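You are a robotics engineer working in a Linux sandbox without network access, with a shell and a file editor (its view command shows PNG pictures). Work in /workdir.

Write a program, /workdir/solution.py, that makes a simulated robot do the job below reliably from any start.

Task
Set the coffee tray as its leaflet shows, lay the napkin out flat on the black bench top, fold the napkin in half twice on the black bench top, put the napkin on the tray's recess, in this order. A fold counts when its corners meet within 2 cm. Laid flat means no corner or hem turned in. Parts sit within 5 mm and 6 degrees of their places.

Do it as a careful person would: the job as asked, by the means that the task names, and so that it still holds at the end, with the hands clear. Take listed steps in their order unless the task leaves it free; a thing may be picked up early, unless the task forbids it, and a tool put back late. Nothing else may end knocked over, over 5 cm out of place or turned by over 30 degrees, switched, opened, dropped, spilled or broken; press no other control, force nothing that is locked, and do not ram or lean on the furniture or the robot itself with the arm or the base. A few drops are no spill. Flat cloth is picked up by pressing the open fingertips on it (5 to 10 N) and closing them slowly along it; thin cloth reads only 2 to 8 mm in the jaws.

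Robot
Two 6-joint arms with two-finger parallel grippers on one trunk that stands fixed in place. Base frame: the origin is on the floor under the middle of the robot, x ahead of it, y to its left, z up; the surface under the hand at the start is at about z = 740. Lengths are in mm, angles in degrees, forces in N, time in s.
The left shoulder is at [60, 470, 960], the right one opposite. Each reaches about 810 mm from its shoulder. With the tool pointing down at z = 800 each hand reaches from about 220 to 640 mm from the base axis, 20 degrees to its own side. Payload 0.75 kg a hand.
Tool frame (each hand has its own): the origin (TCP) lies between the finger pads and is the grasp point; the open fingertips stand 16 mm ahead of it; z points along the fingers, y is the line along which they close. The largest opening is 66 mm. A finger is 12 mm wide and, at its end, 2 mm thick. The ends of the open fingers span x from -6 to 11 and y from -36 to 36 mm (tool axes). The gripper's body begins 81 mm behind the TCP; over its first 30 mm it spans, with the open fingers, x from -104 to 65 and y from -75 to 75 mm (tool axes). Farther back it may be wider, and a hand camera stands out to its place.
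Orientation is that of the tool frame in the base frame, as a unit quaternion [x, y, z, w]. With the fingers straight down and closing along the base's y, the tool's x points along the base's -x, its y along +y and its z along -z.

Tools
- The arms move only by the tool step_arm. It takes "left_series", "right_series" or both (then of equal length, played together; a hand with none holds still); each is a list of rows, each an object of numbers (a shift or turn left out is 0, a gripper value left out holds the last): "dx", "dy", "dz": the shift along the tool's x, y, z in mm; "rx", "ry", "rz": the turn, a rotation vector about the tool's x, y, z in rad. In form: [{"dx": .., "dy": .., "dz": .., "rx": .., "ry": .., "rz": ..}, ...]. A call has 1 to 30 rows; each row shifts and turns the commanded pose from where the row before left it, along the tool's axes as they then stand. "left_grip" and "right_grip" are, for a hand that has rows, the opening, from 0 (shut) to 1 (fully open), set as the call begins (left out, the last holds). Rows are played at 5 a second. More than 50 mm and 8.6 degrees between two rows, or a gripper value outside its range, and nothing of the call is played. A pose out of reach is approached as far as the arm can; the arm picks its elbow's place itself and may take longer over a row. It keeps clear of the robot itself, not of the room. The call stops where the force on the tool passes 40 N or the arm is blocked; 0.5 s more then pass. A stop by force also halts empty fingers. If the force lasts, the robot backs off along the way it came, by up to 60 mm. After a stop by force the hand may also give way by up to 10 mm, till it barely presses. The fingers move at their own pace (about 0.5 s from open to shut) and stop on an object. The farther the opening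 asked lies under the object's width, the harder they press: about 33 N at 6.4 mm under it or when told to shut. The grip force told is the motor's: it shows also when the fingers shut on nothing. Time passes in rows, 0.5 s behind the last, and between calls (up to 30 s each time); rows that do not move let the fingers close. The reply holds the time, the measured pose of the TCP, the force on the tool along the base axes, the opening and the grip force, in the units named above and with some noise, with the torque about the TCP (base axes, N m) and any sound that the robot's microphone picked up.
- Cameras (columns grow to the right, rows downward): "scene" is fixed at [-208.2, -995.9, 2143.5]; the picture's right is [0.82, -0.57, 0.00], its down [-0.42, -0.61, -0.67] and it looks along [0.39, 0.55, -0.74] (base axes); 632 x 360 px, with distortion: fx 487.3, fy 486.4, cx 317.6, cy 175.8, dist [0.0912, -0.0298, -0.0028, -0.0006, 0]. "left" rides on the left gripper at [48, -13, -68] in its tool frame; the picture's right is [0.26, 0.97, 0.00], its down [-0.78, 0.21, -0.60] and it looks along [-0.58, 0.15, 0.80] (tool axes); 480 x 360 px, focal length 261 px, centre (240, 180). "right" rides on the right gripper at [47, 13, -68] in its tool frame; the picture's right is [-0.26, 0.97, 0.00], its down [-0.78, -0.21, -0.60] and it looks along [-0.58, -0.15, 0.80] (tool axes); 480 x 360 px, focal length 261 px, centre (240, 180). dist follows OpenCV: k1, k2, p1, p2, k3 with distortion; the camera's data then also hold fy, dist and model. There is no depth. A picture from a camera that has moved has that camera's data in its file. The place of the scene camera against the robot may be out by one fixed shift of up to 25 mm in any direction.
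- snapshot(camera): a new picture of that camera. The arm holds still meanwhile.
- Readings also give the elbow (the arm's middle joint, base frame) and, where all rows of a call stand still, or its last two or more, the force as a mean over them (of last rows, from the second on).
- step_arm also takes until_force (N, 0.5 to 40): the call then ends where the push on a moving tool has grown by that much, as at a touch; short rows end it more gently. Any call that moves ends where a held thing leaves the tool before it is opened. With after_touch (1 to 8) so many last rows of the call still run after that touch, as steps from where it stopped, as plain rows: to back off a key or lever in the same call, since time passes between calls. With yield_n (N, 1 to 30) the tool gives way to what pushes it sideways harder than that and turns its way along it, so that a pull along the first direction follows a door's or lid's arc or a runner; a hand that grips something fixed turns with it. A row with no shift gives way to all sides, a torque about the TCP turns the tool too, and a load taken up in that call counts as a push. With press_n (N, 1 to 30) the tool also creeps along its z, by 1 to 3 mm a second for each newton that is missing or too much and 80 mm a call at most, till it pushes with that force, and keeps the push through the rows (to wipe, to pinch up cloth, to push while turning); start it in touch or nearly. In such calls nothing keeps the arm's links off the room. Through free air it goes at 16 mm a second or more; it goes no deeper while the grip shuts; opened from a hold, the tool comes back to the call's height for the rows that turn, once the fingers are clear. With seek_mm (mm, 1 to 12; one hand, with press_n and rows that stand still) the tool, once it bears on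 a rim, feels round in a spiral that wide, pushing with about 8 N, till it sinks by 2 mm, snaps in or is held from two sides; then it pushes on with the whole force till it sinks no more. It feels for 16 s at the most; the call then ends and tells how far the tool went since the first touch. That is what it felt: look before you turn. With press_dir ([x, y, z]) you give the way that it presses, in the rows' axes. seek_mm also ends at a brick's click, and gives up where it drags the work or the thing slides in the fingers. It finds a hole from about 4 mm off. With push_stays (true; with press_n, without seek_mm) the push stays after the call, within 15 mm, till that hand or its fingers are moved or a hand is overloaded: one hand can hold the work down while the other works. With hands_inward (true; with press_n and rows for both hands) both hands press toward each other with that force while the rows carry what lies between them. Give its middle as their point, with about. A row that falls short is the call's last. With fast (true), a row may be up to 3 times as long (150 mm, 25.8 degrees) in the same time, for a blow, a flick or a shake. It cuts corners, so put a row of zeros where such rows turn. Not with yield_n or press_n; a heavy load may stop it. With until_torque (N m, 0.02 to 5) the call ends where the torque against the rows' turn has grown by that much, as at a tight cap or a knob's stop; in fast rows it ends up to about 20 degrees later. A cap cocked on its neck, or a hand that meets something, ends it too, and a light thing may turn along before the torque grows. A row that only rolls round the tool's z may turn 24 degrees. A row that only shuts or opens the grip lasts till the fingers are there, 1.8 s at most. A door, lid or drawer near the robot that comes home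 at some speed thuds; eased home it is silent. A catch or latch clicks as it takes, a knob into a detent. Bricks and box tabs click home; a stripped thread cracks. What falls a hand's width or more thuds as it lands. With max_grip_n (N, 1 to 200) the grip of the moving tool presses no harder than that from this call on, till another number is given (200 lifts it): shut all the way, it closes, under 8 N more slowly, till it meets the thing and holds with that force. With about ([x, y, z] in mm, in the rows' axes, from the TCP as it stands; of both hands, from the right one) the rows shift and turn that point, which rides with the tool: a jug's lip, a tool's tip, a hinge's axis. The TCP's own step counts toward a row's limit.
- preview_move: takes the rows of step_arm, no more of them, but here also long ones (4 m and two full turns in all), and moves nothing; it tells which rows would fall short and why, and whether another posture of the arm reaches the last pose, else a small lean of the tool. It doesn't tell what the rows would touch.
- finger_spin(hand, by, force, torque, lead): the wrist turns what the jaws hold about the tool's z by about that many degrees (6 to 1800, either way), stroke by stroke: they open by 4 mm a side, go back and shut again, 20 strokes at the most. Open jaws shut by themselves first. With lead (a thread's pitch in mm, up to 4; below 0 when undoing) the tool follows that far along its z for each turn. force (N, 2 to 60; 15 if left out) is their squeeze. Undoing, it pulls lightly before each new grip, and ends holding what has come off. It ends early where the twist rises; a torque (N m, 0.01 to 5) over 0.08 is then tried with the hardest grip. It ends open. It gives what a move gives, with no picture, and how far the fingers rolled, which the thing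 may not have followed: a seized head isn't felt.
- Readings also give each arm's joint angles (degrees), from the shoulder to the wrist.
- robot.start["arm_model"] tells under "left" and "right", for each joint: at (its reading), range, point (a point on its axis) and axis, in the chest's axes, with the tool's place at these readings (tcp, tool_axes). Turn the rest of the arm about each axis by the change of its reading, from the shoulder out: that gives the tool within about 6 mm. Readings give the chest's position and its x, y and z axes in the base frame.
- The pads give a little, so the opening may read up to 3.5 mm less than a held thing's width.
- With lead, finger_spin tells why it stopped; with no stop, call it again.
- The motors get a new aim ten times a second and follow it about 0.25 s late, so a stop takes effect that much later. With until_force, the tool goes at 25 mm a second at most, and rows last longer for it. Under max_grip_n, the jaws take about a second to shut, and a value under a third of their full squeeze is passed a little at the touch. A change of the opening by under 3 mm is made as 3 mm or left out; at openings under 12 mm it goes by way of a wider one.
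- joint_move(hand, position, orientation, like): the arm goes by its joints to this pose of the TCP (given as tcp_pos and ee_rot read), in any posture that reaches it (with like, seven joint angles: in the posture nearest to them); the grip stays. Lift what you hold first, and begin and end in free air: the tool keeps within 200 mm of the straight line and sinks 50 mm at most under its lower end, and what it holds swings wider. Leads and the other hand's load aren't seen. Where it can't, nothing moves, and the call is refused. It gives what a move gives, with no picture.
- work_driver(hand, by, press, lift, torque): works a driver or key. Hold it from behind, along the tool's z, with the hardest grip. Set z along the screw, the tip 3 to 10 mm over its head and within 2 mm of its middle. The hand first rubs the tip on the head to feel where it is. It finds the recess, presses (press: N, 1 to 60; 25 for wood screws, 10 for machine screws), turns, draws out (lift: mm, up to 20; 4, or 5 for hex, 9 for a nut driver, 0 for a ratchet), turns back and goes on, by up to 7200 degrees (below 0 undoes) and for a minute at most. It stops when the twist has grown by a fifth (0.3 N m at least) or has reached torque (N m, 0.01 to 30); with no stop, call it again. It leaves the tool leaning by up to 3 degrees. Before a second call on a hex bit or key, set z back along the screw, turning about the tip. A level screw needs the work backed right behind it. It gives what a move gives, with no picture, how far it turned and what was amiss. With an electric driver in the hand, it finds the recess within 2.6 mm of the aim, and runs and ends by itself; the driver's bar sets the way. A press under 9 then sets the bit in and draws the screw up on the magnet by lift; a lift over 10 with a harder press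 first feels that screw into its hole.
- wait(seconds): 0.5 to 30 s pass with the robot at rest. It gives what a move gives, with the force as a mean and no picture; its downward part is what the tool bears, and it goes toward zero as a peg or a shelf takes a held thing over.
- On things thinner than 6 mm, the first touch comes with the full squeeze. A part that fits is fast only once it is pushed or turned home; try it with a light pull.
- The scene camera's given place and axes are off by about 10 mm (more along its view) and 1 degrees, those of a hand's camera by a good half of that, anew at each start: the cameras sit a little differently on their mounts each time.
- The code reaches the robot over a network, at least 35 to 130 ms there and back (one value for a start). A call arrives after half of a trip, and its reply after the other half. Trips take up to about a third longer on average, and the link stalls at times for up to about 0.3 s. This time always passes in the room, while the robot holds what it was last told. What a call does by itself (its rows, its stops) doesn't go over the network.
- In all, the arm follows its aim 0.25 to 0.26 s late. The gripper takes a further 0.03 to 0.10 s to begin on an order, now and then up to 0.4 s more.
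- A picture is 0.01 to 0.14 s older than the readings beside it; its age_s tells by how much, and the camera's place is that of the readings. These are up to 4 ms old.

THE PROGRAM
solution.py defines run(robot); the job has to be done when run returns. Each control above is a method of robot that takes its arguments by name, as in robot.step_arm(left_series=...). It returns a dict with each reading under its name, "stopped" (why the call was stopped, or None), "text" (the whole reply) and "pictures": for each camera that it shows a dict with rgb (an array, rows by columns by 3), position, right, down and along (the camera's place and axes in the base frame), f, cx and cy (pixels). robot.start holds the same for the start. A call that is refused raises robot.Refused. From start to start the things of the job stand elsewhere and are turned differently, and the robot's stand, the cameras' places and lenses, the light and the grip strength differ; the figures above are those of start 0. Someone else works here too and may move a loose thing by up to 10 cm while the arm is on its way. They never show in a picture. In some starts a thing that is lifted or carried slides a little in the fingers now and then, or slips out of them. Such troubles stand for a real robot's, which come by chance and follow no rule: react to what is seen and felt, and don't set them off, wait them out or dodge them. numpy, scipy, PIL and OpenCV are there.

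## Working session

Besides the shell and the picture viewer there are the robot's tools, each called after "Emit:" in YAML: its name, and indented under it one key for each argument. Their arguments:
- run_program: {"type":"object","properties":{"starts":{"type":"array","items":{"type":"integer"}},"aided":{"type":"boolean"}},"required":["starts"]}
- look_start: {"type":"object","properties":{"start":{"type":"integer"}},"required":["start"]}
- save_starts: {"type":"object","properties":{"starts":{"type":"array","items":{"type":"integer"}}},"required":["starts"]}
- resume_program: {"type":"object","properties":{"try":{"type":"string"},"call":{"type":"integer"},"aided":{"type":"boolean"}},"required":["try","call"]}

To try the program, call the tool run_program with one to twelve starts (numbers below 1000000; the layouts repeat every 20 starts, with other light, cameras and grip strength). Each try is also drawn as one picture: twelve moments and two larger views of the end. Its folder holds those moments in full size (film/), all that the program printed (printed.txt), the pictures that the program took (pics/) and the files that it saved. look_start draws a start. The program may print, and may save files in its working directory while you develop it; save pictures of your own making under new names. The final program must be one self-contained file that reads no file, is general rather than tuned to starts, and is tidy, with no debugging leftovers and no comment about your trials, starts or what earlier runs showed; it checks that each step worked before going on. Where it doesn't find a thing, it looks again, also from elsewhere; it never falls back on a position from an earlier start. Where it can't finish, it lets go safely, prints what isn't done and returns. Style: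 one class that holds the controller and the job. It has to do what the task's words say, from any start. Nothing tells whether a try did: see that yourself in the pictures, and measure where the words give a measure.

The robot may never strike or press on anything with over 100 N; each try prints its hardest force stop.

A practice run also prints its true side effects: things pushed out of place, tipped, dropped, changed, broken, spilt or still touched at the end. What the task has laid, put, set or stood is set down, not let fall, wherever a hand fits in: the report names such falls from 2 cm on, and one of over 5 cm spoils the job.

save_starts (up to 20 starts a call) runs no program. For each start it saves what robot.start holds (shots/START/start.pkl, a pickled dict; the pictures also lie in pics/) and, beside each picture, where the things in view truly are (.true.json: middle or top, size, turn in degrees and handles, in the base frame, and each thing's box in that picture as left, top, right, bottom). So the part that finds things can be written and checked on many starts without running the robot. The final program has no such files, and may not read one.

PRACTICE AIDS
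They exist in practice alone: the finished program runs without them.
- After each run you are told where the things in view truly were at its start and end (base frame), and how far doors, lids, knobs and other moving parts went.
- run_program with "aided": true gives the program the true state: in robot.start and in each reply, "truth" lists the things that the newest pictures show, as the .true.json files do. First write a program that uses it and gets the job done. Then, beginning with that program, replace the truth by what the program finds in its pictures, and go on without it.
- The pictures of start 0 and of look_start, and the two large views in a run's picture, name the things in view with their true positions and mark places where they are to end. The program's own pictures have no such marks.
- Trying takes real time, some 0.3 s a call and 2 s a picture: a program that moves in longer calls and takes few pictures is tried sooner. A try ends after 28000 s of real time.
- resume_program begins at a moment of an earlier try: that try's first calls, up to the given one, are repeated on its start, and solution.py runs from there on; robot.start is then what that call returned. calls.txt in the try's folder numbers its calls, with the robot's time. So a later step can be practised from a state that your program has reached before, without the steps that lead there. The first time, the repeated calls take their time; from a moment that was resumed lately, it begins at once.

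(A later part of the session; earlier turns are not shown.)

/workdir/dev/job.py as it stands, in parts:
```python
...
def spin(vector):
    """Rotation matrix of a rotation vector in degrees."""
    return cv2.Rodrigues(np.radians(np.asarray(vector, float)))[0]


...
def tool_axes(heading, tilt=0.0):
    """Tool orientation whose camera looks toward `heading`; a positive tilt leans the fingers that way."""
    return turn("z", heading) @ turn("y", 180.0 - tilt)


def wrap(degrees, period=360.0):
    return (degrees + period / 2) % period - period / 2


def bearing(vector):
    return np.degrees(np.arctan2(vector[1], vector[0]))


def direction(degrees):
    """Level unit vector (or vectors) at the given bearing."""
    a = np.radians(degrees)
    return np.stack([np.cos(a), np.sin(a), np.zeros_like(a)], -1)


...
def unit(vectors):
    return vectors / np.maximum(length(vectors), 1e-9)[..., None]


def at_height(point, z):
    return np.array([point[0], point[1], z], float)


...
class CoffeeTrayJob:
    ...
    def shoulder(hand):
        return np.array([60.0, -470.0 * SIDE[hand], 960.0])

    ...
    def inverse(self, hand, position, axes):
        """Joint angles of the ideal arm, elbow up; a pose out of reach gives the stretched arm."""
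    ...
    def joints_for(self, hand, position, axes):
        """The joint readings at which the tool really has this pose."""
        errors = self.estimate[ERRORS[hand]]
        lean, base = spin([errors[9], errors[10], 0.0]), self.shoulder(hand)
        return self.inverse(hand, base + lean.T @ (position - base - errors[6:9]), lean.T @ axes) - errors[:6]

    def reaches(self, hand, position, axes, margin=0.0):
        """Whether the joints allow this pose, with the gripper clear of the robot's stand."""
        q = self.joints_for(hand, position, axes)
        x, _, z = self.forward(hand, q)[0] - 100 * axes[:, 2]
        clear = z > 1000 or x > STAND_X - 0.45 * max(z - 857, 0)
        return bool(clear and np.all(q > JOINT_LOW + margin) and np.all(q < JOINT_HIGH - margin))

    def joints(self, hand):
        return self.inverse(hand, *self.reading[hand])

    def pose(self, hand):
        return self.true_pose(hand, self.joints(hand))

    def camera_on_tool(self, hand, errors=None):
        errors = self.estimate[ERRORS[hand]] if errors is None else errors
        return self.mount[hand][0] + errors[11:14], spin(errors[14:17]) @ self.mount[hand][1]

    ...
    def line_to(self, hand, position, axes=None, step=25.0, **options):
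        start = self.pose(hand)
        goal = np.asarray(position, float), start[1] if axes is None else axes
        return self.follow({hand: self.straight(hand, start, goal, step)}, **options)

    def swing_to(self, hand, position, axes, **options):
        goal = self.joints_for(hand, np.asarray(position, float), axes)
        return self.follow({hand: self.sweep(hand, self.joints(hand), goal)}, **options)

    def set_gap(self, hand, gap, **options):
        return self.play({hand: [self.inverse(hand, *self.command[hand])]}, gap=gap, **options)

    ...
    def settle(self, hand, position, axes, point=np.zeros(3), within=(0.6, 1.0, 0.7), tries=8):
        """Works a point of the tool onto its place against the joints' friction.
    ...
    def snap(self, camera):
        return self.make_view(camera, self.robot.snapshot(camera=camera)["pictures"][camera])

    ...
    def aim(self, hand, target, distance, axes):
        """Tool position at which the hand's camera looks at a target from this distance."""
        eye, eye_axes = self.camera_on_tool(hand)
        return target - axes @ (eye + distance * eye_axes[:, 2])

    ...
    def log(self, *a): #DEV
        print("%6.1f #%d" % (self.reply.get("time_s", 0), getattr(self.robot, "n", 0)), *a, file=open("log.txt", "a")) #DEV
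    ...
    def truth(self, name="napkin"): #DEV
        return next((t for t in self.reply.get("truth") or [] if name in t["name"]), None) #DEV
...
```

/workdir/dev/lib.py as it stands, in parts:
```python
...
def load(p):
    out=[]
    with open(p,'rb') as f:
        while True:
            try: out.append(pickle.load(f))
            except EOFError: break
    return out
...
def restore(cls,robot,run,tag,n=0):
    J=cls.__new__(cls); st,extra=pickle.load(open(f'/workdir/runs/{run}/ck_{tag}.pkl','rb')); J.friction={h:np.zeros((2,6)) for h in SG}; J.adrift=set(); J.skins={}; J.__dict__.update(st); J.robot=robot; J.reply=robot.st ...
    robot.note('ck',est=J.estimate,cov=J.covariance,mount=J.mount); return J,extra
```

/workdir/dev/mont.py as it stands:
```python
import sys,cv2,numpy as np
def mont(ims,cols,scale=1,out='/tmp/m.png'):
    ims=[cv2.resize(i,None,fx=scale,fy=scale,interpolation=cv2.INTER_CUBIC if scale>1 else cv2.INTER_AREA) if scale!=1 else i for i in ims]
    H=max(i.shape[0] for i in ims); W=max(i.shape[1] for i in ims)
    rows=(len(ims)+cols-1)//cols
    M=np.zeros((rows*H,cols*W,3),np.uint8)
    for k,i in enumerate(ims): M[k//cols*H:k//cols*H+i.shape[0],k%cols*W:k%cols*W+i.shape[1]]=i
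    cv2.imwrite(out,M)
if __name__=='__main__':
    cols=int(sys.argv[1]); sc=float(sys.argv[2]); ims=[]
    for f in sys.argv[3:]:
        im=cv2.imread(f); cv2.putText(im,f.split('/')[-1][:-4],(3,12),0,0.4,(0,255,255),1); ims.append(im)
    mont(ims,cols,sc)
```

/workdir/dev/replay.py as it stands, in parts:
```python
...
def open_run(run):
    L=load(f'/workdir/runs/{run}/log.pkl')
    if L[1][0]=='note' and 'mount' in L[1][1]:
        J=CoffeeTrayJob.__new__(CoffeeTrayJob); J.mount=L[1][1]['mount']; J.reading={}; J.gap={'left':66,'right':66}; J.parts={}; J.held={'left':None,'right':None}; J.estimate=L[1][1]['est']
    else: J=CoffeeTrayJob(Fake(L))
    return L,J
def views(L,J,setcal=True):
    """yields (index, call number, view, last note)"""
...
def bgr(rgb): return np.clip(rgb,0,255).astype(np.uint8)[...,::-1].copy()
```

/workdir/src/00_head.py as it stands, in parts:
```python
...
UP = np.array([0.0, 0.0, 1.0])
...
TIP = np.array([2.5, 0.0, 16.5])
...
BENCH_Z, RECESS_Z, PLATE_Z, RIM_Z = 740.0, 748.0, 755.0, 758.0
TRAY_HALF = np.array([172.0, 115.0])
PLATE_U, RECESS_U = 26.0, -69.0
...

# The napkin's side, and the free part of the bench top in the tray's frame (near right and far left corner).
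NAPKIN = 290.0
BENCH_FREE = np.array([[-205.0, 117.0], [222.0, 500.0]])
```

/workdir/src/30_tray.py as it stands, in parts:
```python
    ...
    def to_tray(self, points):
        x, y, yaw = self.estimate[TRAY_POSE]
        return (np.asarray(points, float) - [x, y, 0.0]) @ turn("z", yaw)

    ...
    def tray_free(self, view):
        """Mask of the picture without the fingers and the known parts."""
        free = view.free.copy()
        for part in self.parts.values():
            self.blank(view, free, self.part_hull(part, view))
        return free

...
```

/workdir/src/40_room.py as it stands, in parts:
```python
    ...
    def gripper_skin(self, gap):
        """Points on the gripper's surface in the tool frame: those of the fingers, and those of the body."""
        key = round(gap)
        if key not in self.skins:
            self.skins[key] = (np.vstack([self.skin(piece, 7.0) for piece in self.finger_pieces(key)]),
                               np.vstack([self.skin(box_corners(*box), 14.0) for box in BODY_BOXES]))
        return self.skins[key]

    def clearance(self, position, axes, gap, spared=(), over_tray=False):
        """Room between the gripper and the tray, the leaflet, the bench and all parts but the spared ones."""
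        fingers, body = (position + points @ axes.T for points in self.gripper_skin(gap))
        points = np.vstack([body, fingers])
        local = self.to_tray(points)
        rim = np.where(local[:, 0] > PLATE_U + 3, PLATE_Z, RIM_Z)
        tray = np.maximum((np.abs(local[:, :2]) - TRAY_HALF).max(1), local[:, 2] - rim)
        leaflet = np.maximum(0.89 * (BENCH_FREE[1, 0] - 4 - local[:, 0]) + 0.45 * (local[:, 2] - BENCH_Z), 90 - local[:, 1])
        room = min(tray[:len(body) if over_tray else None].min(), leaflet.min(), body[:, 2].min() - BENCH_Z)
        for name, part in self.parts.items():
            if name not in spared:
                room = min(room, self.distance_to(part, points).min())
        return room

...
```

Emit:
run_program:
  starts: [2,18,13]
  aided: true

```text
start 2: the program ran to its end; ended at 65 s after 52 calls; force stops 0; side effects: none; picture: runs/027_start2/film.png
truly, at the start (base frame, mm): small water glass middle [723.0, -265.0, 776.0], turned 140.0 degrees; brass candle dish middle [681.0, -425.0, 746.0], turned 75.0 degrees; mini pumpkin middle [696.0, -350.0, 763.0], turned 99.0 degrees; red sugar pot middle [354.0, -461.0, 759.0], turned -77.0 degrees; little cream jug middle [536.0, -343.0, 766.0], turned 96.0 degrees; little saucer middle [430.0, -359.0, 748.0], turned 71.0 degrees; green coffee cup middle [300.0, -361.0, 765.0], turned -79.0 degrees; wooden sugar lid middle [494.0, -455.0, 753.0], turned -147.0 degrees; night light candle middle [602.0, -407.0, 751.0], turned 108.0 degrees; napkin middle [416.0, 140.0, 760.0], its own corners [[466.0, 237.0, 741.0], [413.0, 145.0, 741.0], [336.0, 71.0, 741.0], [308.0, 143.0, 741.0]], 22% lying open; black bench top top [545.0, -67.0, 740.0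], turned 90.0 degrees; tray's recess top [391.0, -172.0, 748.0], turned -90.0 degrees; oak coffee tray middle [460.0, -172.0, 749.0], turned -90.0 degrees; pin frog middle [315.0, -535.0, 750.0], turned -90.0 degrees; raffia spool middle [395.0, -535.0, 754.0], turned -90.0 degrees; stem tape middle [475.0, -535.0, 749.0], turned -90.0 degrees
truly, at the end (base frame, mm): small water glass middle [723.0, -265.0, 776.0], turned 140.0 degrees; brass candle dish middle [681.0, -425.0, 746.0], turned 75.0 degrees; mini pumpkin middle [696.0, -350.0, 763.0], turned 99.0 degrees; red sugar pot middle [354.0, -461.0, 759.0], turned -77.0 degrees; little cream jug middle [536.0, -343.0, 766.0], turned 96.0 degrees; little saucer middle [430.0, -359.0, 748.0], turned 71.0 degrees; green coffee cup middle [300.0, -361.0, 765.0], turned -79.0 degrees; wooden sugar lid middle [494.0, -455.0, 753.0], turned -147.0 degrees; night light candle middle [602.0, -407.0, 751.0], turned 108.0 degrees; napkin middle [416.0, 140.0, 760.0], its own corners [[466.0, 237.0, 741.0], [413.0, 145.0, 741.0], [336.0, 71.0, 741.0], [308.0, 143.0, 741.0]], 22% lying open; black bench top top [545.0, -67.0, 740.0], turned 90.0 degrees; tray's recess top [391.0, -172.0, 748.0], turned -90.0 degrees; pin frog middle [315.0, -535.0, 750.0], turned -90.0 degrees; raffia spool middle [395.0, -535.0, 754.0], turned -90.0 degrees; stem tape middle [475.0, -535.0, 749.0], turned -90.0 degrees; brown box inner wall middle [430.0, -632.0, 741.0], turned to -0.0 degrees (shut 90.0, open 0.0)
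truly, parts that move: brown box inner wall turns from 90 (shut) to 0 (open) degrees: -0 at the start, -0 to -0 on the way, -0 at the end

start 18: the program ran to its end; ended at 71 s after 51 calls; force stops 0; side effects: none; picture: runs/027_start18/film.png
truly, at the start (base frame, mm): small water glass middle [719.0, -221.0, 776.0], turned -93.0 degrees; brass candle dish middle [708.0, -390.0, 746.0], turned -120.0 degrees; mini pumpkin middle [694.0, -288.0, 763.0], turned 88.0 degrees; red sugar pot middle [480.0, -338.0, 759.0], turned -21.0 degrees; little cream jug middle [385.0, -346.0, 766.0], turned -89.0 degrees; little saucer middle [391.0, -420.0, 748.0], turned -93.0 degrees; green coffee cup middle [302.0, -410.0, 765.0], turned -92.0 degrees; wooden sugar lid middle [475.0, -425.0, 753.0], turned -91.0 degrees; night light candle middle [546.0, -415.0, 751.0], turned -176.0 degrees; napkin middle [461.0, 151.0, 757.0], its own corners [[473.0, 265.0, 742.0], [462.0, 170.0, 741.0], [375.0, 50.0, 741.0], [509.0, 177.0, 765.0]], 23% lying open; black bench top top [545.0, -67.0, 740.0], turned 90.0 degrees; tray's recess top [391.0, -172.0, 748.0], turned -90.0 degrees; oak coffee tray middle [460.0, -172.0, 749.0], turned -90.0 degrees; raffia spool middle [395.0, -535.0, 754.0], turned -90.0 degrees; pin frog middle [315.0, -535.0, 750.0], turned -90.0 degrees; stem tape middle [475.0, -535.0, 749.0], turned -90.0 degrees
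truly, at the end (base frame, mm): small water glass middle [719.0, -221.0, 776.0], turned -93.0 degrees; brass candle dish middle [708.0, -390.0, 746.0], turned -120.0 degrees; mini pumpkin middle [694.0, -288.0, 763.0], turned 88.0 degrees; red sugar pot middle [480.0, -338.0, 759.0], turned -21.0 degrees; little cream jug middle [385.0, -346.0, 766.0], turned -89.0 degrees; little saucer middle [391.0, -420.0, 748.0], turned -93.0 degrees; green coffee cup middle [302.0, -410.0, 765.0], turned -92.0 degrees; wooden sugar lid middle [475.0, -425.0, 753.0], turned -91.0 degrees; night light candle middle [546.0, -415.0, 751.0], turned -176.0 degrees; napkin middle [461.0, 151.0, 757.0], its own corners [[473.0, 265.0, 742.0], [462.0, 170.0, 741.0], [375.0, 50.0, 741.0], [509.0, 177.0, 765.0]], 23% lying open; black bench top top [545.0, -67.0, 740.0], turned 90.0 degrees; tray's recess top [391.0, -172.0, 748.0], turned -90.0 degrees; pin frog middle [315.0, -535.0, 750.0], turned -90.0 degrees; raffia spool middle [395.0, -535.0, 754.0], turned -90.0 degrees; stem tape middle [475.0, -535.0, 749.0], turned -90.0 degrees; brown box inner wall middle [430.0, -632.0, 741.0], turned to -0.0 degrees (shut 90.0, open 0.0)
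truly, parts that move: brown box inner wall turns from 90 (shut) to 0 (open) degrees: -0 at the start, -0 to -0 on the way, -0 at the end

start 13: the program ran to its end; ended at 47 s after 32 calls; force stops 0; side effects: none; picture: runs/027_start13/film.png
truly, at the start (base frame, mm): small water glass middle [597.0, -153.0, 776.0], turned -92.0 degrees; brass candle dish middle [509.0, -164.0, 746.0], turned -83.0 degrees; mini pumpkin middle [604.0, -225.0, 763.0], turned -86.0 degrees; red sugar pot middle [414.0, -143.0, 759.0], turned -74.0 degrees; little cream jug middle [334.0, -129.0, 766.0], turned 69.0 degrees; little saucer middle [387.0, -220.0, 748.0], turned -90.0 degrees; green coffee cup middle [300.0, -226.0, 765.0], turned 106.0 degrees; wooden sugar lid middle [471.0, -234.0, 753.0], turned 0.0 degrees; night light candle middle [682.0, -209.0, 751.0], turned 21.0 degrees; napkin middle [478.0, 300.0, 755.0], its own corners [[500.0, 413.0, 741.0], [460.0, 335.0, 741.0], [339.0, 251.0, 741.0], [481.0, 225.0, 745.0]], 26% lying open; black bench top top [545.0, 133.0, 740.0], turned 90.0 degrees; tray's recess top [391.0, 28.0, 748.0], turned -90.0 degrees; oak coffee tray middle [460.0, 28.0, 749.0], turned -90.0 degrees; pin frog middle [315.0, -335.0, 750.0], turned -90.0 degrees; raffia spool middle [395.0, -335.0, 754.0], turned -90.0 degrees; stem tape middle [475.0, -335.0, 749.0], turned -90.0 degrees
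truly, at the end (base frame, mm): small water glass middle [597.0, -153.0, 776.0], turned -92.0 degrees; brass candle dish middle [509.0, -164.0, 746.0], turned -83.0 degrees; mini pumpkin middle [604.0, -225.0, 763.0], turned -86.0 degrees; red sugar pot middle [414.0, -143.0, 759.0], turned -74.0 degrees; little cream jug middle [334.0, -129.0, 766.0], turned 69.0 degrees; little saucer middle [387.0, -220.0, 748.0], turned -90.0 degrees; green coffee cup middle [300.0, -226.0, 765.0], turned 106.0 degrees; wooden sugar lid middle [471.0, -234.0, 753.0], turned 0.0 degrees; night light candle middle [682.0, -209.0, 751.0], turned 21.0 degrees; napkin middle [478.0, 300.0, 755.0], its own corners [[500.0, 413.0, 741.0], [460.0, 335.0, 741.0], [339.0, 251.0, 741.0], [481.0, 225.0, 745.0]], 26% lying open; black bench top top [545.0, 133.0, 740.0], turned 90.0 degrees; tray's recess top [391.0, 28.0, 748.0], turned -90.0 degrees; votive middle [555.0, -330.0, 753.0], turned -90.0 degrees; oak coffee tray middle [460.0, 28.0, 749.0], turned -90.0 degrees; stem tape middle [475.0, -335.0, 749.0], turned -90.0 degrees; raffia spool middle [395.0, -335.0, 754.0], turned -90.0 degrees
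truly, parts that move: brown box right front ear turns from 90 (shut) to 0 (open) degrees: -0 at the start, -0 to -0 on the way, -0 at the end; brown box inner wall turns from 90 (shut) to 0 (open) degrees: -0 at the start, -0 to -0 on the way, -0 at the end
```

```bash
cd /workdir; cat runs/027_start2/log.txt; cat > /tmp/t.py <<'E'
import sys; sys.path.insert(0,'/workdir/dev')
from replay import *
L,J=open_run(sys.argv[1])
ims=[]
for i,n,v,note in views(L,J):
    if note and note['tag']=='part':
        ims.append(bgr(v.raw)[60:260,140:340][::-1,::-1].copy())
mont(ims,6,1.25)
E
python3 /tmp/t.py 027_start2
```

```text
   8.7 #7 calibrate right [ 42.  10. 101.  -0.  69.   5.] (238, 243, 2) [ 451.45 -173.94   -0.38]
  14.1 #9 calibrate right [  61.  -11.  129.  -52.   48. -108.] (234, 240, 7) [ 455.43 -176.87   -0.2 ]
  22.1 #12 calibrate right [ 42. -27. 148.  27.  34.  44.] (299, 327, 6) [ 456.62 -175.36   -0.09]
  26.9 #14 calibrate right [  -3.  -14.  146.   42.   29. -160.] (219, 270, 5) [ 456.2  -174.76   -0.17]
  28.7 #16 calibrate right [   9.   12.  103.   17.   58. -160.] (208, 237, 4) [ 455.88 -175.21   -0.19]
  30.7 #18 calibrate right [  37.   40.   61.   -7.   65. -161.] (232, 235, 17) [ 456.72 -173.98   -0.1 ]
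  40.1 #21 calibrate right [ 45.  48.  38.   2.  92. 134.] (227, 237, 7) [ 456.36 -173.94   -0.05]
  40.1 #21 CHECKPOINT cal call 21
  48.0 #33 CHECKPOINT survey call 33
  49.3 #35 no pose small water glass 215
  50.7 #37 no pose brass candle dish 215
  51.7 #39 no pose mini pumpkin 215
  54.1 #41 no pose red sugar pot 215
  55.9 #43 no pose little cream jug 215
  57.2 #45 no pose little saucer 215
  58.6 #47 no pose green coffee cup 215
  60.4 #49 no pose wooden sugar lid 215
  61.8 #51 no pose night light candle 215
```

View /tmp/m.png

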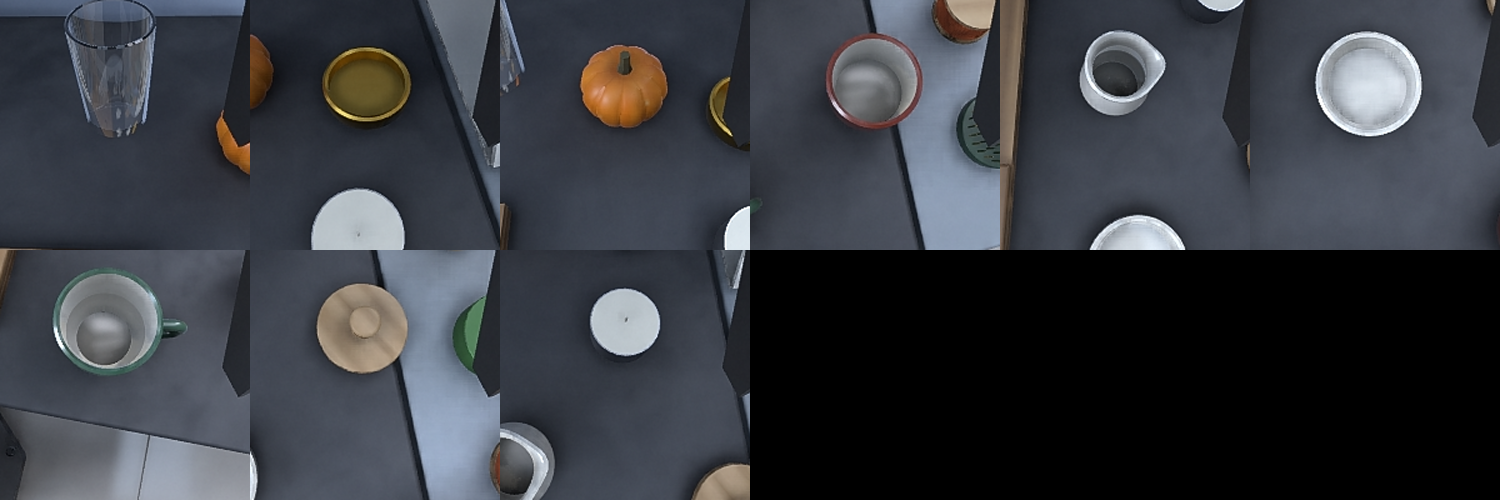

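```bash
cd /workdir
python3 - <<'E'
s=open('src/00_head.py').read()
s=s.replace('''# The napkin's side''','''# The parts in the leaflet's order.  `on` is a part that carries this one, `foot` the height of its foot when set,
# `grip` the width, the height and the pad depth at which it is held, `lug` the reach and radius of a handle or spout
# and `yaw` the bearing that this must have on the tray.
PARTS = {name: Record(**{"on": None, "foot": 749.0, "lug": None, "yaw": None, **spec}) for name, spec in dict(
    glass=dict(radius=23.0, height=72.0, grip=(46.0, 60.0, 9.0)),
    dish=dict(radius=24.5, height=12.0, grip=(49.0, 9.0, 3.0)),
    candle=dict(radius=19.0, height=22.0, grip=(38.0, 15.0, 4.0), on="dish", foot=751.0),
    pumpkin=dict(radius=25.5, height=46.0, grip=(50.0, 17.0, 7.0)),
    pot=dict(radius=25.0, height=38.0, grip=(50.0, 28.0, 9.0)),
    lid=dict(radius=26.0, height=26.0, grip=(16.0, 21.0, 4.0), on="pot", foot=782.0),
    jug=dict(radius=20.0, height=52.0, grip=(38.0, 36.0, 9.0), lug=(18.0, 6.0), yaw=90.0),
    saucer=dict(radius=29.0, height=16.0, grip=(58.0, 13.0, 4.5)),
    cup=dict(radius=26.5, height=50.0, grip=(53.0, 40.0, 9.0), lug=(35.0, 9.0), yaw=-90.0, on="saucer", foot=753.0),
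).items()}

# The napkin's side''')
open('src/00_head.py','w').write(s)
s=open('src/40_room.py').read()
a=s.index('    def clearance')
s=s[:a]+'''    def room_around(self, points, spared=(), tray=True):
        """Least distance of these points from the leaflet, the tray and all parts but the spared ones."""
        local = self.to_tray(points)
        room = np.maximum(0.89 * (BENCH_FREE[1, 0] - 4 - local[:, 0]) + 0.45 * (local[:, 2] - BENCH_Z), 90 - local[:, 1]).min()
        if tray:
            rim = np.where(local[:, 0] > PLATE_U + 3, PLATE_Z, RIM_Z)
            room = min(room, np.maximum((np.abs(local[:, :2]) - TRAY_HALF).max(1), local[:, 2] - rim).min())
        for name, part in self.parts.items():
            if name not in spared:
                room = min(room, self.distance_to(self.posts(part), points))
        return room

    def clearance(self, position, axes, gap, spared=(), over_tray=False):
        """Room around the gripper; its fingers may come near the spared parts, the bench and, if so told, the tray."""
        fingers, body = (position + points @ axes.T for points in self.gripper_skin(gap))
        return min(self.room_around(fingers, spared, not over_tray), self.room_around(body), body[:, 2].min() - BENCH_Z)

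    @staticmethod
    def posts(part):
        """Upright cylinders that hold a part, each as x, y, radius and top."""
        spec = PARTS[part.name]
        posts = [[*part.foot[:2], spec.radius, part.foot[2] + spec.height]]
        if spec.lug:
            posts.append([*(part.foot + spec.lug[0] * direction(part.yaw))[:2], spec.lug[1], posts[0][3]])
        return np.array(posts)

    @staticmethod
    def distance_to(posts, points):
        return min(np.maximum(np.hypot(points[:, 0] - x, points[:, 1] - y) - radius, points[:, 2] - top).min()
                   for x, y, radius, top in posts)

    def part_hull(self, part):
        """Points around a part."""
        ring = direction(np.arange(0, 360, 30))
        return np.vstack([[x, y, z] + 1.04 * radius * ring for x, y, radius, top in self.posts(part)
                          for z in (part.foot[2], top)])
'''
open('src/40_room.py','w').write(s)
s=open('src/30_tray.py').read()
s=s.replace('self.part_hull(part, view)','self.part_hull(part)')
open('src/30_tray.py','w').write(s)
E
cat > src/45_parts_move.py <<'E'

    # ---------------------------------------------------------------- moving the parts

    @staticmethod
    def grip_pose(name, foot, heading, tilt):
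        """Tool pose that holds a part standing at `foot`."""
        _, height, depth = PARTS[name].grip
        axes = tool_axes(heading, tilt)
        return foot + height * UP - axes @ (TIP - depth * UP), axes

    def grip_rooms(self, hand, part, gap):
        """For each heading and tilt the room that the open hand has at a part; below zero where it cannot go."""
        rooms = np.full((len(HEADINGS), len(TILTS)), -1.0)
        on_tray = part.foot[2] > BENCH_Z + 3
        spared = (part.name, PARTS[part.name].on if on_tray else None)
        for (i, heading), (k, tilt) in itertools.product(enumerate(HEADINGS), enumerate(TILTS)):
            if part.yaw is not None and abs(wrap(heading - part.yaw, 180)) > 42:
                continue
            position, axes = self.grip_pose(part.name, part.foot, heading, tilt)
            if self.reaches(hand, position, axes, 4) and self.reaches(hand, position + 70 * UP, axes, 3):
                rooms[i, k] = self.clearance(position, axes, gap, spared, on_tray)
        return rooms
E
cat >> src/00_head.py <<'E'
HEADINGS, TILTS = np.arange(-180.0, 180.0, 10.0), np.arange(-28.0, 45.0, 4.0)
E
cat > exp/p2.py <<'E'
LONG=dict(glass='small water glass',dish='brass candle dish',pumpkin='mini pumpkin',pot='red sugar pot',jug='little cream jug',saucer='little saucer',cup='green coffee cup',lid='wooden sugar lid',candle='night light candle')
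def run(robot):
    robot=Rec(robot); J,e=restore(CoffeeTrayJob,robot,'027_start2','survey',33); T=e['T']; ty=-172
    for n,l in LONG.items():
        c=J.on_tray(np.array(T[l]['centre'])-[460,ty,0]); yaw={'jug':T[l]['yaw']+180,'cup':T[l]['yaw']}.get(n)
        J.parts[n]=Record(name=n,foot=at_height(c,740),yaw=yaw)
    h='right'; J.swing_to(h,[400,-300,950],tool_axes(20))
    RL=tool_axes(-90,50); eye,ea=J.camera_on_tool('left'); 
    for n in PARTS:
        part=J.parts[n]; gap=min(66,PARTS[n].grip[0]+14); t=time.time()
        rooms=J.grip_rooms(h,part,gap); out=bearing(part.foot-J.shoulder(h))
        cost=-np.minimum(rooms,10)*3+np.abs(TILTS)[None]+0.1*np.abs(wrap(HEADINGS-out))[:,None]+1e3*(rooms<3)
        i,k=np.unravel_index(cost.argmin(),cost.shape); p,R=J.grip_pose(n,part.foot,HEADINGS[i],TILTS[k])
        J.log(n,HEADINGS[i],TILTS[k],rooms[i,k],(rooms>3).sum(),round(time.time()-t,2))
        J.swing_to(h,at_height(p,890),R,gap=gap); J.line_to(h,p+[0,0,12],R); J.settle(h,p+[0,0,12],R,TIP,within=(1,3,1),tries=4)
        J.line_to(h,p,R,step=8); J.settle(h,p,R,TIP,within=(0.7,0.7,1),tries=4); J.log('at',J.pose(h)[0]-p,J.reply[h+'_ft_force'])
        J.set_gap(h,0,max_grip_n=12); J.set_gap(h,0); J.log('held',J.gap[h],J.reply[h+'_gripper_force'],J.pose(h)[0]-p)
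        p1=J.pose(h)
        J.line_to(h,at_height(p,900),R)
        show=np.array([400.,-60,900]); ps,Rs=J.grip_pose(n,show-PARTS[n].height/2*UP,90,TILTS[k]*0+0) ; Rs=tool_axes(90,TILTS[k]); ps,Rs=J.grip_pose(n,show-PARTS[n].height/2*UP,90,TILTS[k])
        J.swing_to(h,ps,Rs); robot.note('held',name=n,grip=(HEADINGS[i],TILTS[k]),foot=part.foot,pose=p1); J.snap(h)
        if n=='glass':
            # level camera looking along -y
            R0=tool_axes(-90,50); d=R0@ea[:,2]; RL=spin(np.degrees(np.arccos(d@[0,-1,0]))*unit(np.cross(d,[0,-1,0])))@R0
            pl=J.aim('left',show,135,RL); J.log(pl,J.joints_for('left',pl,RL),J.reaches('left',pl,RL))
            J.swing_to('left',pl+[0,80,0],RL,gap=66); J.line_to('left',pl,RL)
        J.snap('left'); J.log(J.truth(LONG[n]))
        J.swing_to(h,at_height(p,900),R); J.line_to(h,p+[0,0,10],R); J.line_to(h,p,R,step=5); J.set_gap(h,gap); J.line_to(h,at_height(p,890),R)
E
python3 dev/build.py exp/p2.py
```

```text
(no output)
```

Emit:
resume_program:
  try: "027_start2"
  call: 33
  aided: true

```text
start 2: the program ran to its end; ended at 281 s after 181 calls; force stops 1, the hardest at 40 N; side effects: none; picture: runs/028_start2/film.png
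truly, at the start (base frame, mm): small water glass middle [723.0, -265.0, 776.0], turned 140.0 degrees; brass candle dish middle [681.0, -425.0, 746.0], turned 75.0 degrees; mini pumpkin middle [696.0, -350.0, 763.0], turned 99.0 degrees; red sugar pot middle [354.0, -461.0, 759.0], turned -77.0 degrees; little cream jug middle [536.0, -343.0, 766.0], turned 96.0 degrees; little saucer middle [430.0, -359.0, 748.0], turned 71.0 degrees; green coffee cup middle [300.0, -361.0, 765.0], turned -79.0 degrees; wooden sugar lid middle [494.0, -455.0, 753.0], turned -147.0 degrees; night light candle middle [602.0, -407.0, 751.0], turned 108.0 degrees; napkin middle [416.0, 140.0, 760.0], its own corners [[466.0, 237.0, 741.0], [413.0, 145.0, 741.0], [336.0, 71.0, 741.0], [308.0, 143.0, 741.0]], 22% lying open; black bench top top [545.0, -67.0, 740.0], turned 90.0 degrees; tray's recess top [391.0, -172.0, 748.0], turned -90.0 degrees; oak coffee tray middle [460.0, -172.0, 749.0], turned -90.0 degrees; pin frog middle [315.0, -535.0, 750.0], turned -90.0 degrees; raffia spool middle [395.0, -535.0, 754.0], turned -90.0 degrees; stem tape middle [475.0, -535.0, 749.0], turned -90.0 degrees
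truly, at the end (base frame, mm): small water glass middle [719.0, -267.0, 776.0], turned 145.0 degrees; brass candle dish middle [681.0, -425.0, 746.0], turned 75.0 degrees; mini pumpkin middle [699.0, -346.0, 763.0], turned 99.0 degrees; red sugar pot middle [355.0, -461.0, 759.0], turned -77.0 degrees; little cream jug middle [536.0, -341.0, 766.0], turned 92.0 degrees; little saucer middle [429.0, -359.0, 748.0], turned 72.0 degrees; green coffee cup middle [304.0, -365.0, 765.0], turned -81.0 degrees; wooden sugar lid middle [494.0, -455.0, 753.0], turned -147.0 degrees; night light candle middle [605.0, -403.0, 751.0], turned 109.0 degrees; napkin middle [416.0, 140.0, 760.0], its own corners [[466.0, 237.0, 741.0], [413.0, 145.0, 741.0], [336.0, 71.0, 741.0], [308.0, 143.0, 741.0]], 22% lying open; black bench top top [545.0, -67.0, 740.0], turned 90.0 degrees; tray's recess top [391.0, -172.0, 748.0], turned -90.0 degrees; pin frog middle [315.0, -535.0, 750.0], turned -90.0 degrees; oak coffee tray middle [460.0, -172.0, 749.0], turned -90.0 degrees; raffia spool middle [395.0, -535.0, 754.0], turned -90.0 degrees; stem tape middle [475.0, -535.0, 749.0], turned -90.0 degrees
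truly, parts that move: brown box inner wall turns from 90 (shut) to 0 (open) degrees: -0 at the start, -0 to -0 on the way, -0 at the end
```

```bash
cd /workdir; cut -c1-210 runs/028_start2/log.txt; cat > /tmp/t.py <<'E'
import sys; sys.path.insert(0,'/workdir/dev')
from replay import *
L,J=open_run(sys.argv[1])
ims=[];im2=[]
for i,n,v,note in views(L,J):
    if v.camera=='left': ims.append(bgr(v.raw)[90:270,150:330][::-1,::-1].copy())
    else: im2.append(cv2.resize(bgr(v.raw)[::-1,::-1],None,fx=.5,fy=.5,interpolation=cv2.INTER_AREA))
ims=[cv2.resize(i,None,fx=1.6,fy=1.6,interpolation=cv2.INTER_CUBIC) for i in ims]
mont(ims,5,1); mont(im2,5,1.2,'/tmp/m2.png')
E
python3 /tmp/t.py 028_start2
```

```text
  49.9 #34 glass 20.0 32.0 19.28318573097387 26 0.09
  60.1 #44 at [0.78 1.52 3.  ] [-16.5, -4.0, 1.7]
  62.8 #46 held 44.0 9.7 [1.48 0.81 2.5 ]
  66.9 #49 [400.29  -9.04 899.32] [  41.15   36.01   84.28   67.48   47.75 -101.13] True
  73.0 #52 {'name': 'small water glass', 'centre': [402.0, -63.0, 894.0], 'size': [46.0, 45.0, 72.0], 'yaw': -149.0, 'tilt': 0, 'foot_top_z': [857.0, 930.0]}
  80.9 #57 dish 30.0 12.0 10.663584856038156 72 0.18
  90.1 #66 STOPPED stopped in row 1 (right hand): the force on the tool passed its limit at 40 N (the readings are from after the stop); the commanded pose is now the measured one []
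  90.1 #66 at [ 5.22  5.46 15.03] [-16.4, -0.5, 2.4]
  95.5 #68 held 0.0 18.5 [ 5.51  5.8  15.29]
 101.2 #73 {'name': 'brass candle dish', 'centre': [681.0, -425.0, 746.0], 'size': [49.0, 49.0, 12.0], 'yaw': 75.0, 'tilt': 0, 'foot_top_z': [740.0, 752.0]}
 109.1 #77 STOPPED None ['row 1 (row 1: the arm is stretched; short by 0.0 mm and 3.0 degrees)']
 110.9 #78 candle 10.0 0.0 16.97994491942727 445 0.37
 122.5 #90 at [-1.45  0.42 -2.33] [-10.4, -1.1, 1.9]
 125.0 #92 held 36.9 9.5 [-1.54  0.79 -3.9 ]
 129.8 #96 {'name': 'night light candle', 'centre': [426.0, -78.0, 895.0], 'size': [38.0, 38.0, 22.0], 'yaw': -177.0, 'tilt': 1, 'foot_top_z': [884.0, 907.0]}
 137.9 #101 pumpkin 10.0 16.0 11.461793167844704 87 0.12
 148.4 #112 at [-2.19  1.46 -7.13] [16.3, 3.6, -4.9]
 151.3 #114 held 47.9 9.5 [-1.87  1.2  -5.76]
 156.6 #118 {'name': 'mini pumpkin', 'centre': [422.0, -71.0, 910.0], 'size': [51.0, 50.0, 46.0], 'yaw': 175.0, 'tilt': 1, 'foot_top_z': [887.0, 933.0]}
 165.0 #123 pot 0.0 0.0 17.89920248517801 493 0.35
 174.7 #131 at [-0.27  0.55 -0.09] [4.5, 0.4, -4.7]
 177.4 #133 held 47.6 9.5 [-0.76  0.42  0.21]
 182.1 #137 {'name': 'red sugar pot', 'centre': [428.0, -77.0, 901.0], 'size': [50.0, 49.0, 38.0], 'yaw': 8.0, 'tilt': 0, 'foot_top_z': [882.0, 920.0]}
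 190.4 #142 lid 0.0 0.0 45.41626329394417 560 0.39
 200.9 #152 at [-0.21 -0.71  0.44] [6.3, -0.4, -3.0]
 203.4 #154 held 15.8 10.0 [ 1.1  -1.37  0.81]
 208.3 #158 {'name': 'wooden sugar lid', 'centre': [428.0, -79.0, 899.0], 'size': [52.0, 52.0, 26.0], 'yaw': -63.0, 'tilt': 0, 'foot_top_z': [886.0, 912.0]}
 216.8 #163 jug 60.0 0.0 29.16666666666663 302 0.19
 222.3 #167 at [-0.23  0.37 -0.56] [2.9, 0.7, 3.2]
 224.9 #169 held 39.8 9.8 [-1.62  1.26 -3.66]
 228.8 #173 {'name': 'little cream jug', 'centre': [427.0, -80.0, 902.0], 'size': [41.0, 40.0, 52.0], 'yaw': 120.0, 'tilt': 1, 'foot_top_z': [875.0, 928.0]}
 236.5 #178 saucer 20.0 0.0 20.654128032687595 530 0.37
 243.4 #184 at [-0.08 -0.03 -0.24] [-1.1, -0.2, -3.7]
 245.8 #186 held 55.8 9.6 [1.22 1.29 0.92]
 250.1 #190 {'name': 'little saucer', 'centre': [428.0, -81.0, 897.0], 'size': [58.0, 57.0, 16.0], 'yaw': 136.0, 'tilt': 4, 'foot_top_z': [886.0, 908.0]}
 258.2 #195 cup 60.0 0.0 33.72222222222217 320 0.2
 266.2 #203 at [-1.93  2.55 -0.78] [-1.4, -0.7, 3.0]
 268.7 #205 held 52.0 9.9 [-1.57  2.89 -1.3 ]
 273.1 #209 {'name': 'green coffee cup', 'centre': [441.0, -90.0, 908.0], 'size': [70.0, 53.0, 50.0], 'yaw': -55.0, 'tilt': 1, 'foot_top_z': [883.0, 934.0]}
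```

View /tmp/m.png

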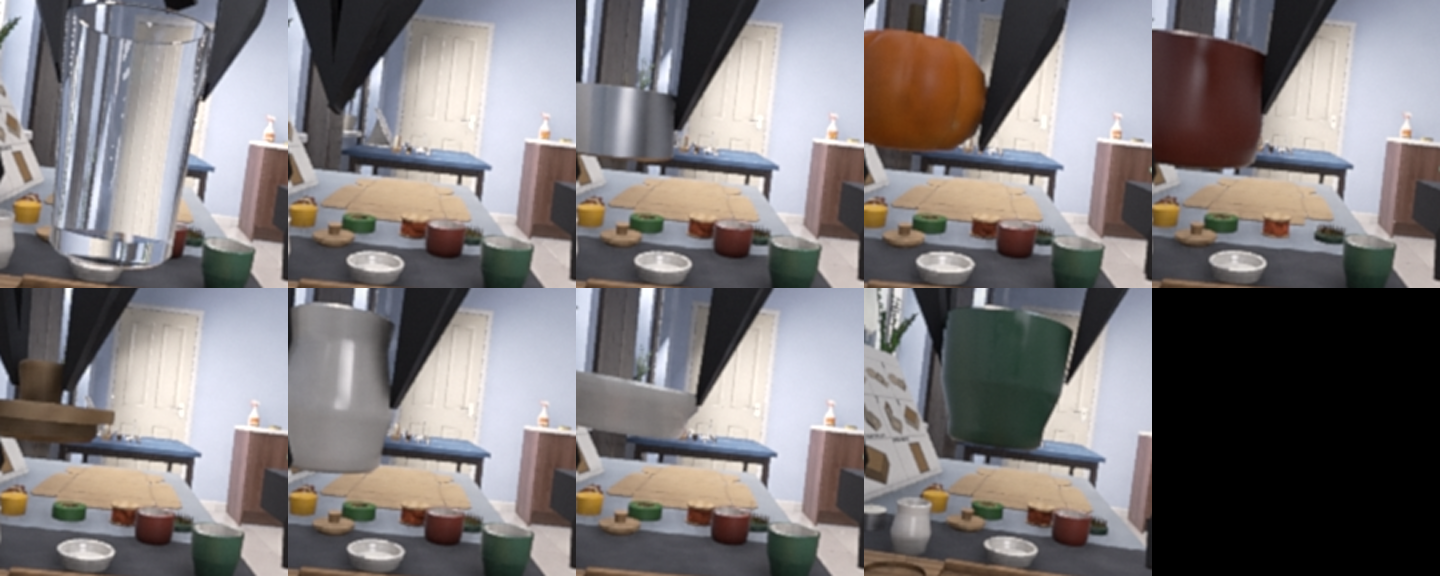

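View /tmp/m2.png

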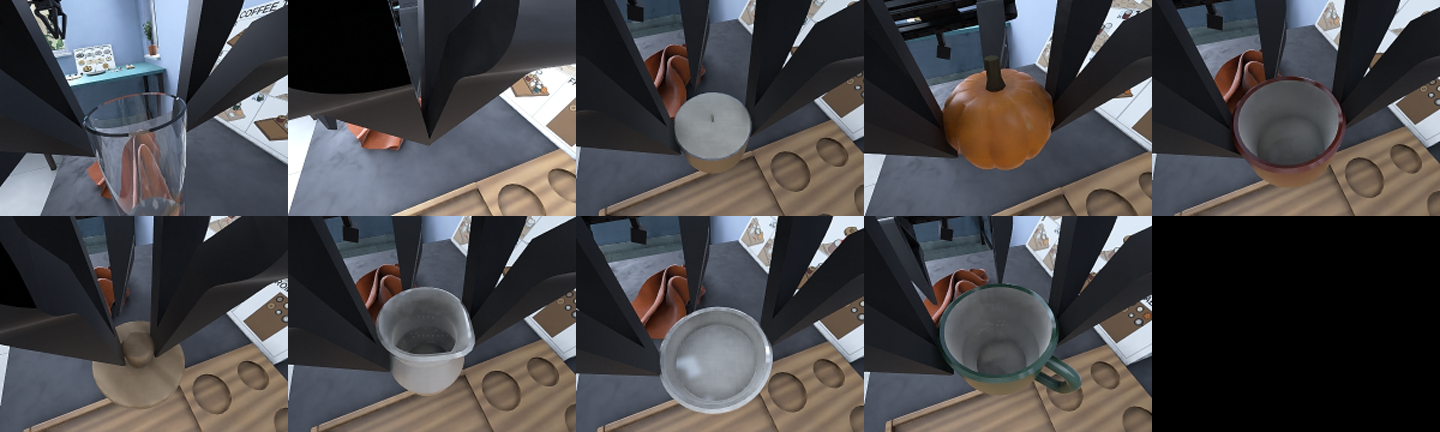

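```bash
cd /workdir; cat > dev/jt.py <<'E'
import sys; sys.path.insert(0,'/workdir/dev')
from replay import *
from scipy.spatial.transform import Rotation as Rot
run,ck,tag,n0,h,a,b=sys.argv[1:8]
L,J=open_run(run); st,_=pickle.load(open(f'/workdir/runs/{ck}/ck_{tag}.pkl','rb')); cmd=st['command'][h]; n=int(n0); last=None
for name,kw,r in L[1:]:
    if name=='note': continue
    n+=1
    if 'left_tcp_pos' not in r: continue
    J.note(r)
    if name=='joint_move' and kw['hand']==h: cmd=np.array(kw['position']),Rot.from_quat(kw['orientation']).as_matrix()
    rows=kw.get(h+'_series',[])
    for w in rows: cmd=cmd[0]+cmd[1]@[w['dx'],w['dy'],w['dz']],cmd[1]@Rot.from_rotvec([w['rx'],w['ry'],w['rz']]).as_matrix()
    q=J.joints(h); c=J.inverse(h,*cmd)
    if int(a)<=n<=int(b): print(n,len(rows),'q',q,'dq',(q-last).round(2) if last is not None else '','lead',c-q,'F',r[h+'_ft_force'])
    last=q
    if r['stopped'] or any('out of reach' in k for k in r): cmd=J.reading[h]
E
python3 dev/jt.py 028_start2 027_start2 survey 33 right 58 66 | sed 's/  */ /g'; python3 dev/jt.py 028_start2 027_start2 survey 33 right 102 114| sed 's/  */ /g'
```

```text
58 5 q [ 1.43 54.04 35.59 7.49 77.1 -27.77] dq [-14.6 -2.19 -1.68 3.74 24.12 -24.29] lead [ 0.18 -0.6 -3.51 0.19 2.13 -0.07] F [20.7, 1.0, -0.6]
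59 5 q [ 1.93 60.67 44.94 8.21 62.05 -29.49] dq [ 0.5 6.62 9.35 0.71 -15.06 -1.71] lead [-0.13 0.44 -0.82 0.06 0.11 -0.18] F [-8.3, -0.1, 8.7]
60 1 q [ 2.06 61.56 43.67 8.02 62.68 -27.91] dq [ 0.13 0.9 -1.28 -0.19 0.63 1.58] lead [-0.45 0.4 -0.73 0.22 0.09 -1.72] F [-21.7, 1.0, 11.4]
61 1 q [ 2.03 61.6 43.48 8.11 62.97 -27.94] dq [-0.03 0.04 -0.19 0.09 0.29 -0.03] lead [-0.42 -1.92 0.21 0.07 -0.6 -1.91] F [4.3, 2.4, -0.1]
62 1 q [ 2. 61.14 44.63 8.12 61.82 -28.71] dq [-0.03 -0.46 1.15 0.02 -1.14 -0.77] lead [-0.39 -1.69 -0.14 0.02 0. -1.14] F [15.3, 1.6, 0.9]
63 1 q [ 1.95 61.51 43.53 8.14 62.95 -28.98] dq [-0.06 0.37 -1.11 0.02 1.13 -0.27] lead [-0.34 -0.62 -0.59 -0.02 -0.18 -0.86] F [-20.2, 0.5, 3.6]
64 2 q [ 2.1 61.75 43.48 8.19 61.6 -27.07] dq [ 0.16 0.25 -0.04 0.05 -1.35 1.91] lead [-0.42 0.69 0.52 0.1 -0.58 -2.76] F [-7.8, 1.8, 18.1]
65 1 q [ 2.17 61.72 43.63 7.93 61.29 -26.71] dq [ 0.07 -0.03 0.15 -0.25 -0.31 0.36] lead [-0.56 1.64 1.13 0.31 -0.77 -3.28] F [-24.2, 2.4, 23.3]
66 1 q [ 2.29 61.67 43.44 7.7 61.55 -25.3 ] dq [ 0.12 -0.05 -0.19 -0.23 0.25 1.42] lead [-0.68 2.26 1.32 0.81 -1.16 -4.7 ] F [-16.4, -0.5, 2.4]
102 3 q [10.48 58.1 29.77 1.66 74.85 0.77] dq [ 4.37 14.97 -25.92 -0.28 -4.89 4.04] lead [-0.05 1.07 -4.23 -0.05 1.12 0.39] F [-15.1, -2.4, -0.9]
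103 5 q [10.45 63.75 40.65 1.79 58.78 1.05] dq [ -0.03 5.64 10.88 0.14 -16.07 0.28] lead [-0.16 0.01 -1.26 0.04 0.32 0.24] F [-3.2, -0.9, 2.6]
104 1 q [10.34 64.03 39.05 1.87 59.65 1.06] dq [-0.11 0.28 -1.61 0.07 0.87 0.01] lead [-0.12 -0.51 -0.79 -0.04 -0.1 0.15] F [-17.5, -2.6, 2.7]
105 1 q [10.37 64.08 39.31 1.71 59.34 1.25] dq [ 0.03 0.05 0.26 -0.16 -0.31 0.2 ] lead [-0.15 -2.32 -0.32 0.12 -0.21 -0.11] F [20.8, 3.9, -4.0]
106 1 q [10.31 63.61 39.57 1.84 59.3 1.14] dq [-0.06 -0.47 0.26 0.13 -0.04 -0.11] lead [-0.09 -2.37 -0.28 -0.03 -0.3 -0.01] F [19.3, 4.0, -3.5]
107 1 q [10.28 63.52 39.96 1.75 59.25 1.14] dq [-0.03 -0.09 0.4 -0.09 -0.05 0. ] lead [-0.06 -0.26 -0.8 0.06 -0.15 -0.05] F [-12.8, -2.7, 1.9]
108 2 q [10.26 65.6 38.88 1.87 57.88 1.04] dq [-0.01 2.08 -1.08 0.12 -1.37 -0.11] lead [ 0.03 -0.72 -0.76 -0.03 0.15 0.02] F [7.0, 1.3, 1.1]
109 1 q [10.28 65.68 38.6 1.77 58.57 1.11] dq [ 0.01 0.07 -0.28 -0.1 0.69 0.08] lead [-0.05 -2.79 0.46 0.07 -0.23 -0.09] F [16.5, 3.1, -5.4]
110 1 q [10.27 64.73 39.2 1.87 58.56 1.07] dq [-0.01 -0.94 0.6 0.09 -0.01 -0.05] lead [-0.04 -2.84 0.8 -0.04 -0.77 -0.07] F [20.1, 3.6, -5.1]
111 1 q [10.28 65.36 39.6 1.82 58.22 1.08] dq [ 0.01 0.63 0.4 -0.04 -0.34 0.01] lead [-0.05 -0.98 0.41 0.01 -0.43 -0.1 ] F [-15.1, -2.6, 1.4]
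112 1 q [10.28 65.86 38.85 1.83 58.61 1.09] dq [-0. 0.49 -0.75 0. 0.39 0.01] lead [-0.05 -2.97 0.9 0. -0.82 -0.13] F [16.3, 3.6, -4.9]
113 1 q [10.26 65.54 39.28 1.8 58.13 1.07] dq [-0.02 -0.31 0.43 -0.02 -0.47 -0.03] lead [-0.03 -2.65 0.47 0.02 -0.35 -0.1 ] F [20.3, 3.8, -0.1]
114 1 q [10.25 65.39 39.6 1.81 57.97 1.06] dq [-0. -0.16 0.32 0. -0.16 -0.01] lead [-0.03 -2.49 0.15 0.02 -0.18 -0.09] F [16.3, 3.3, -0.1]
```

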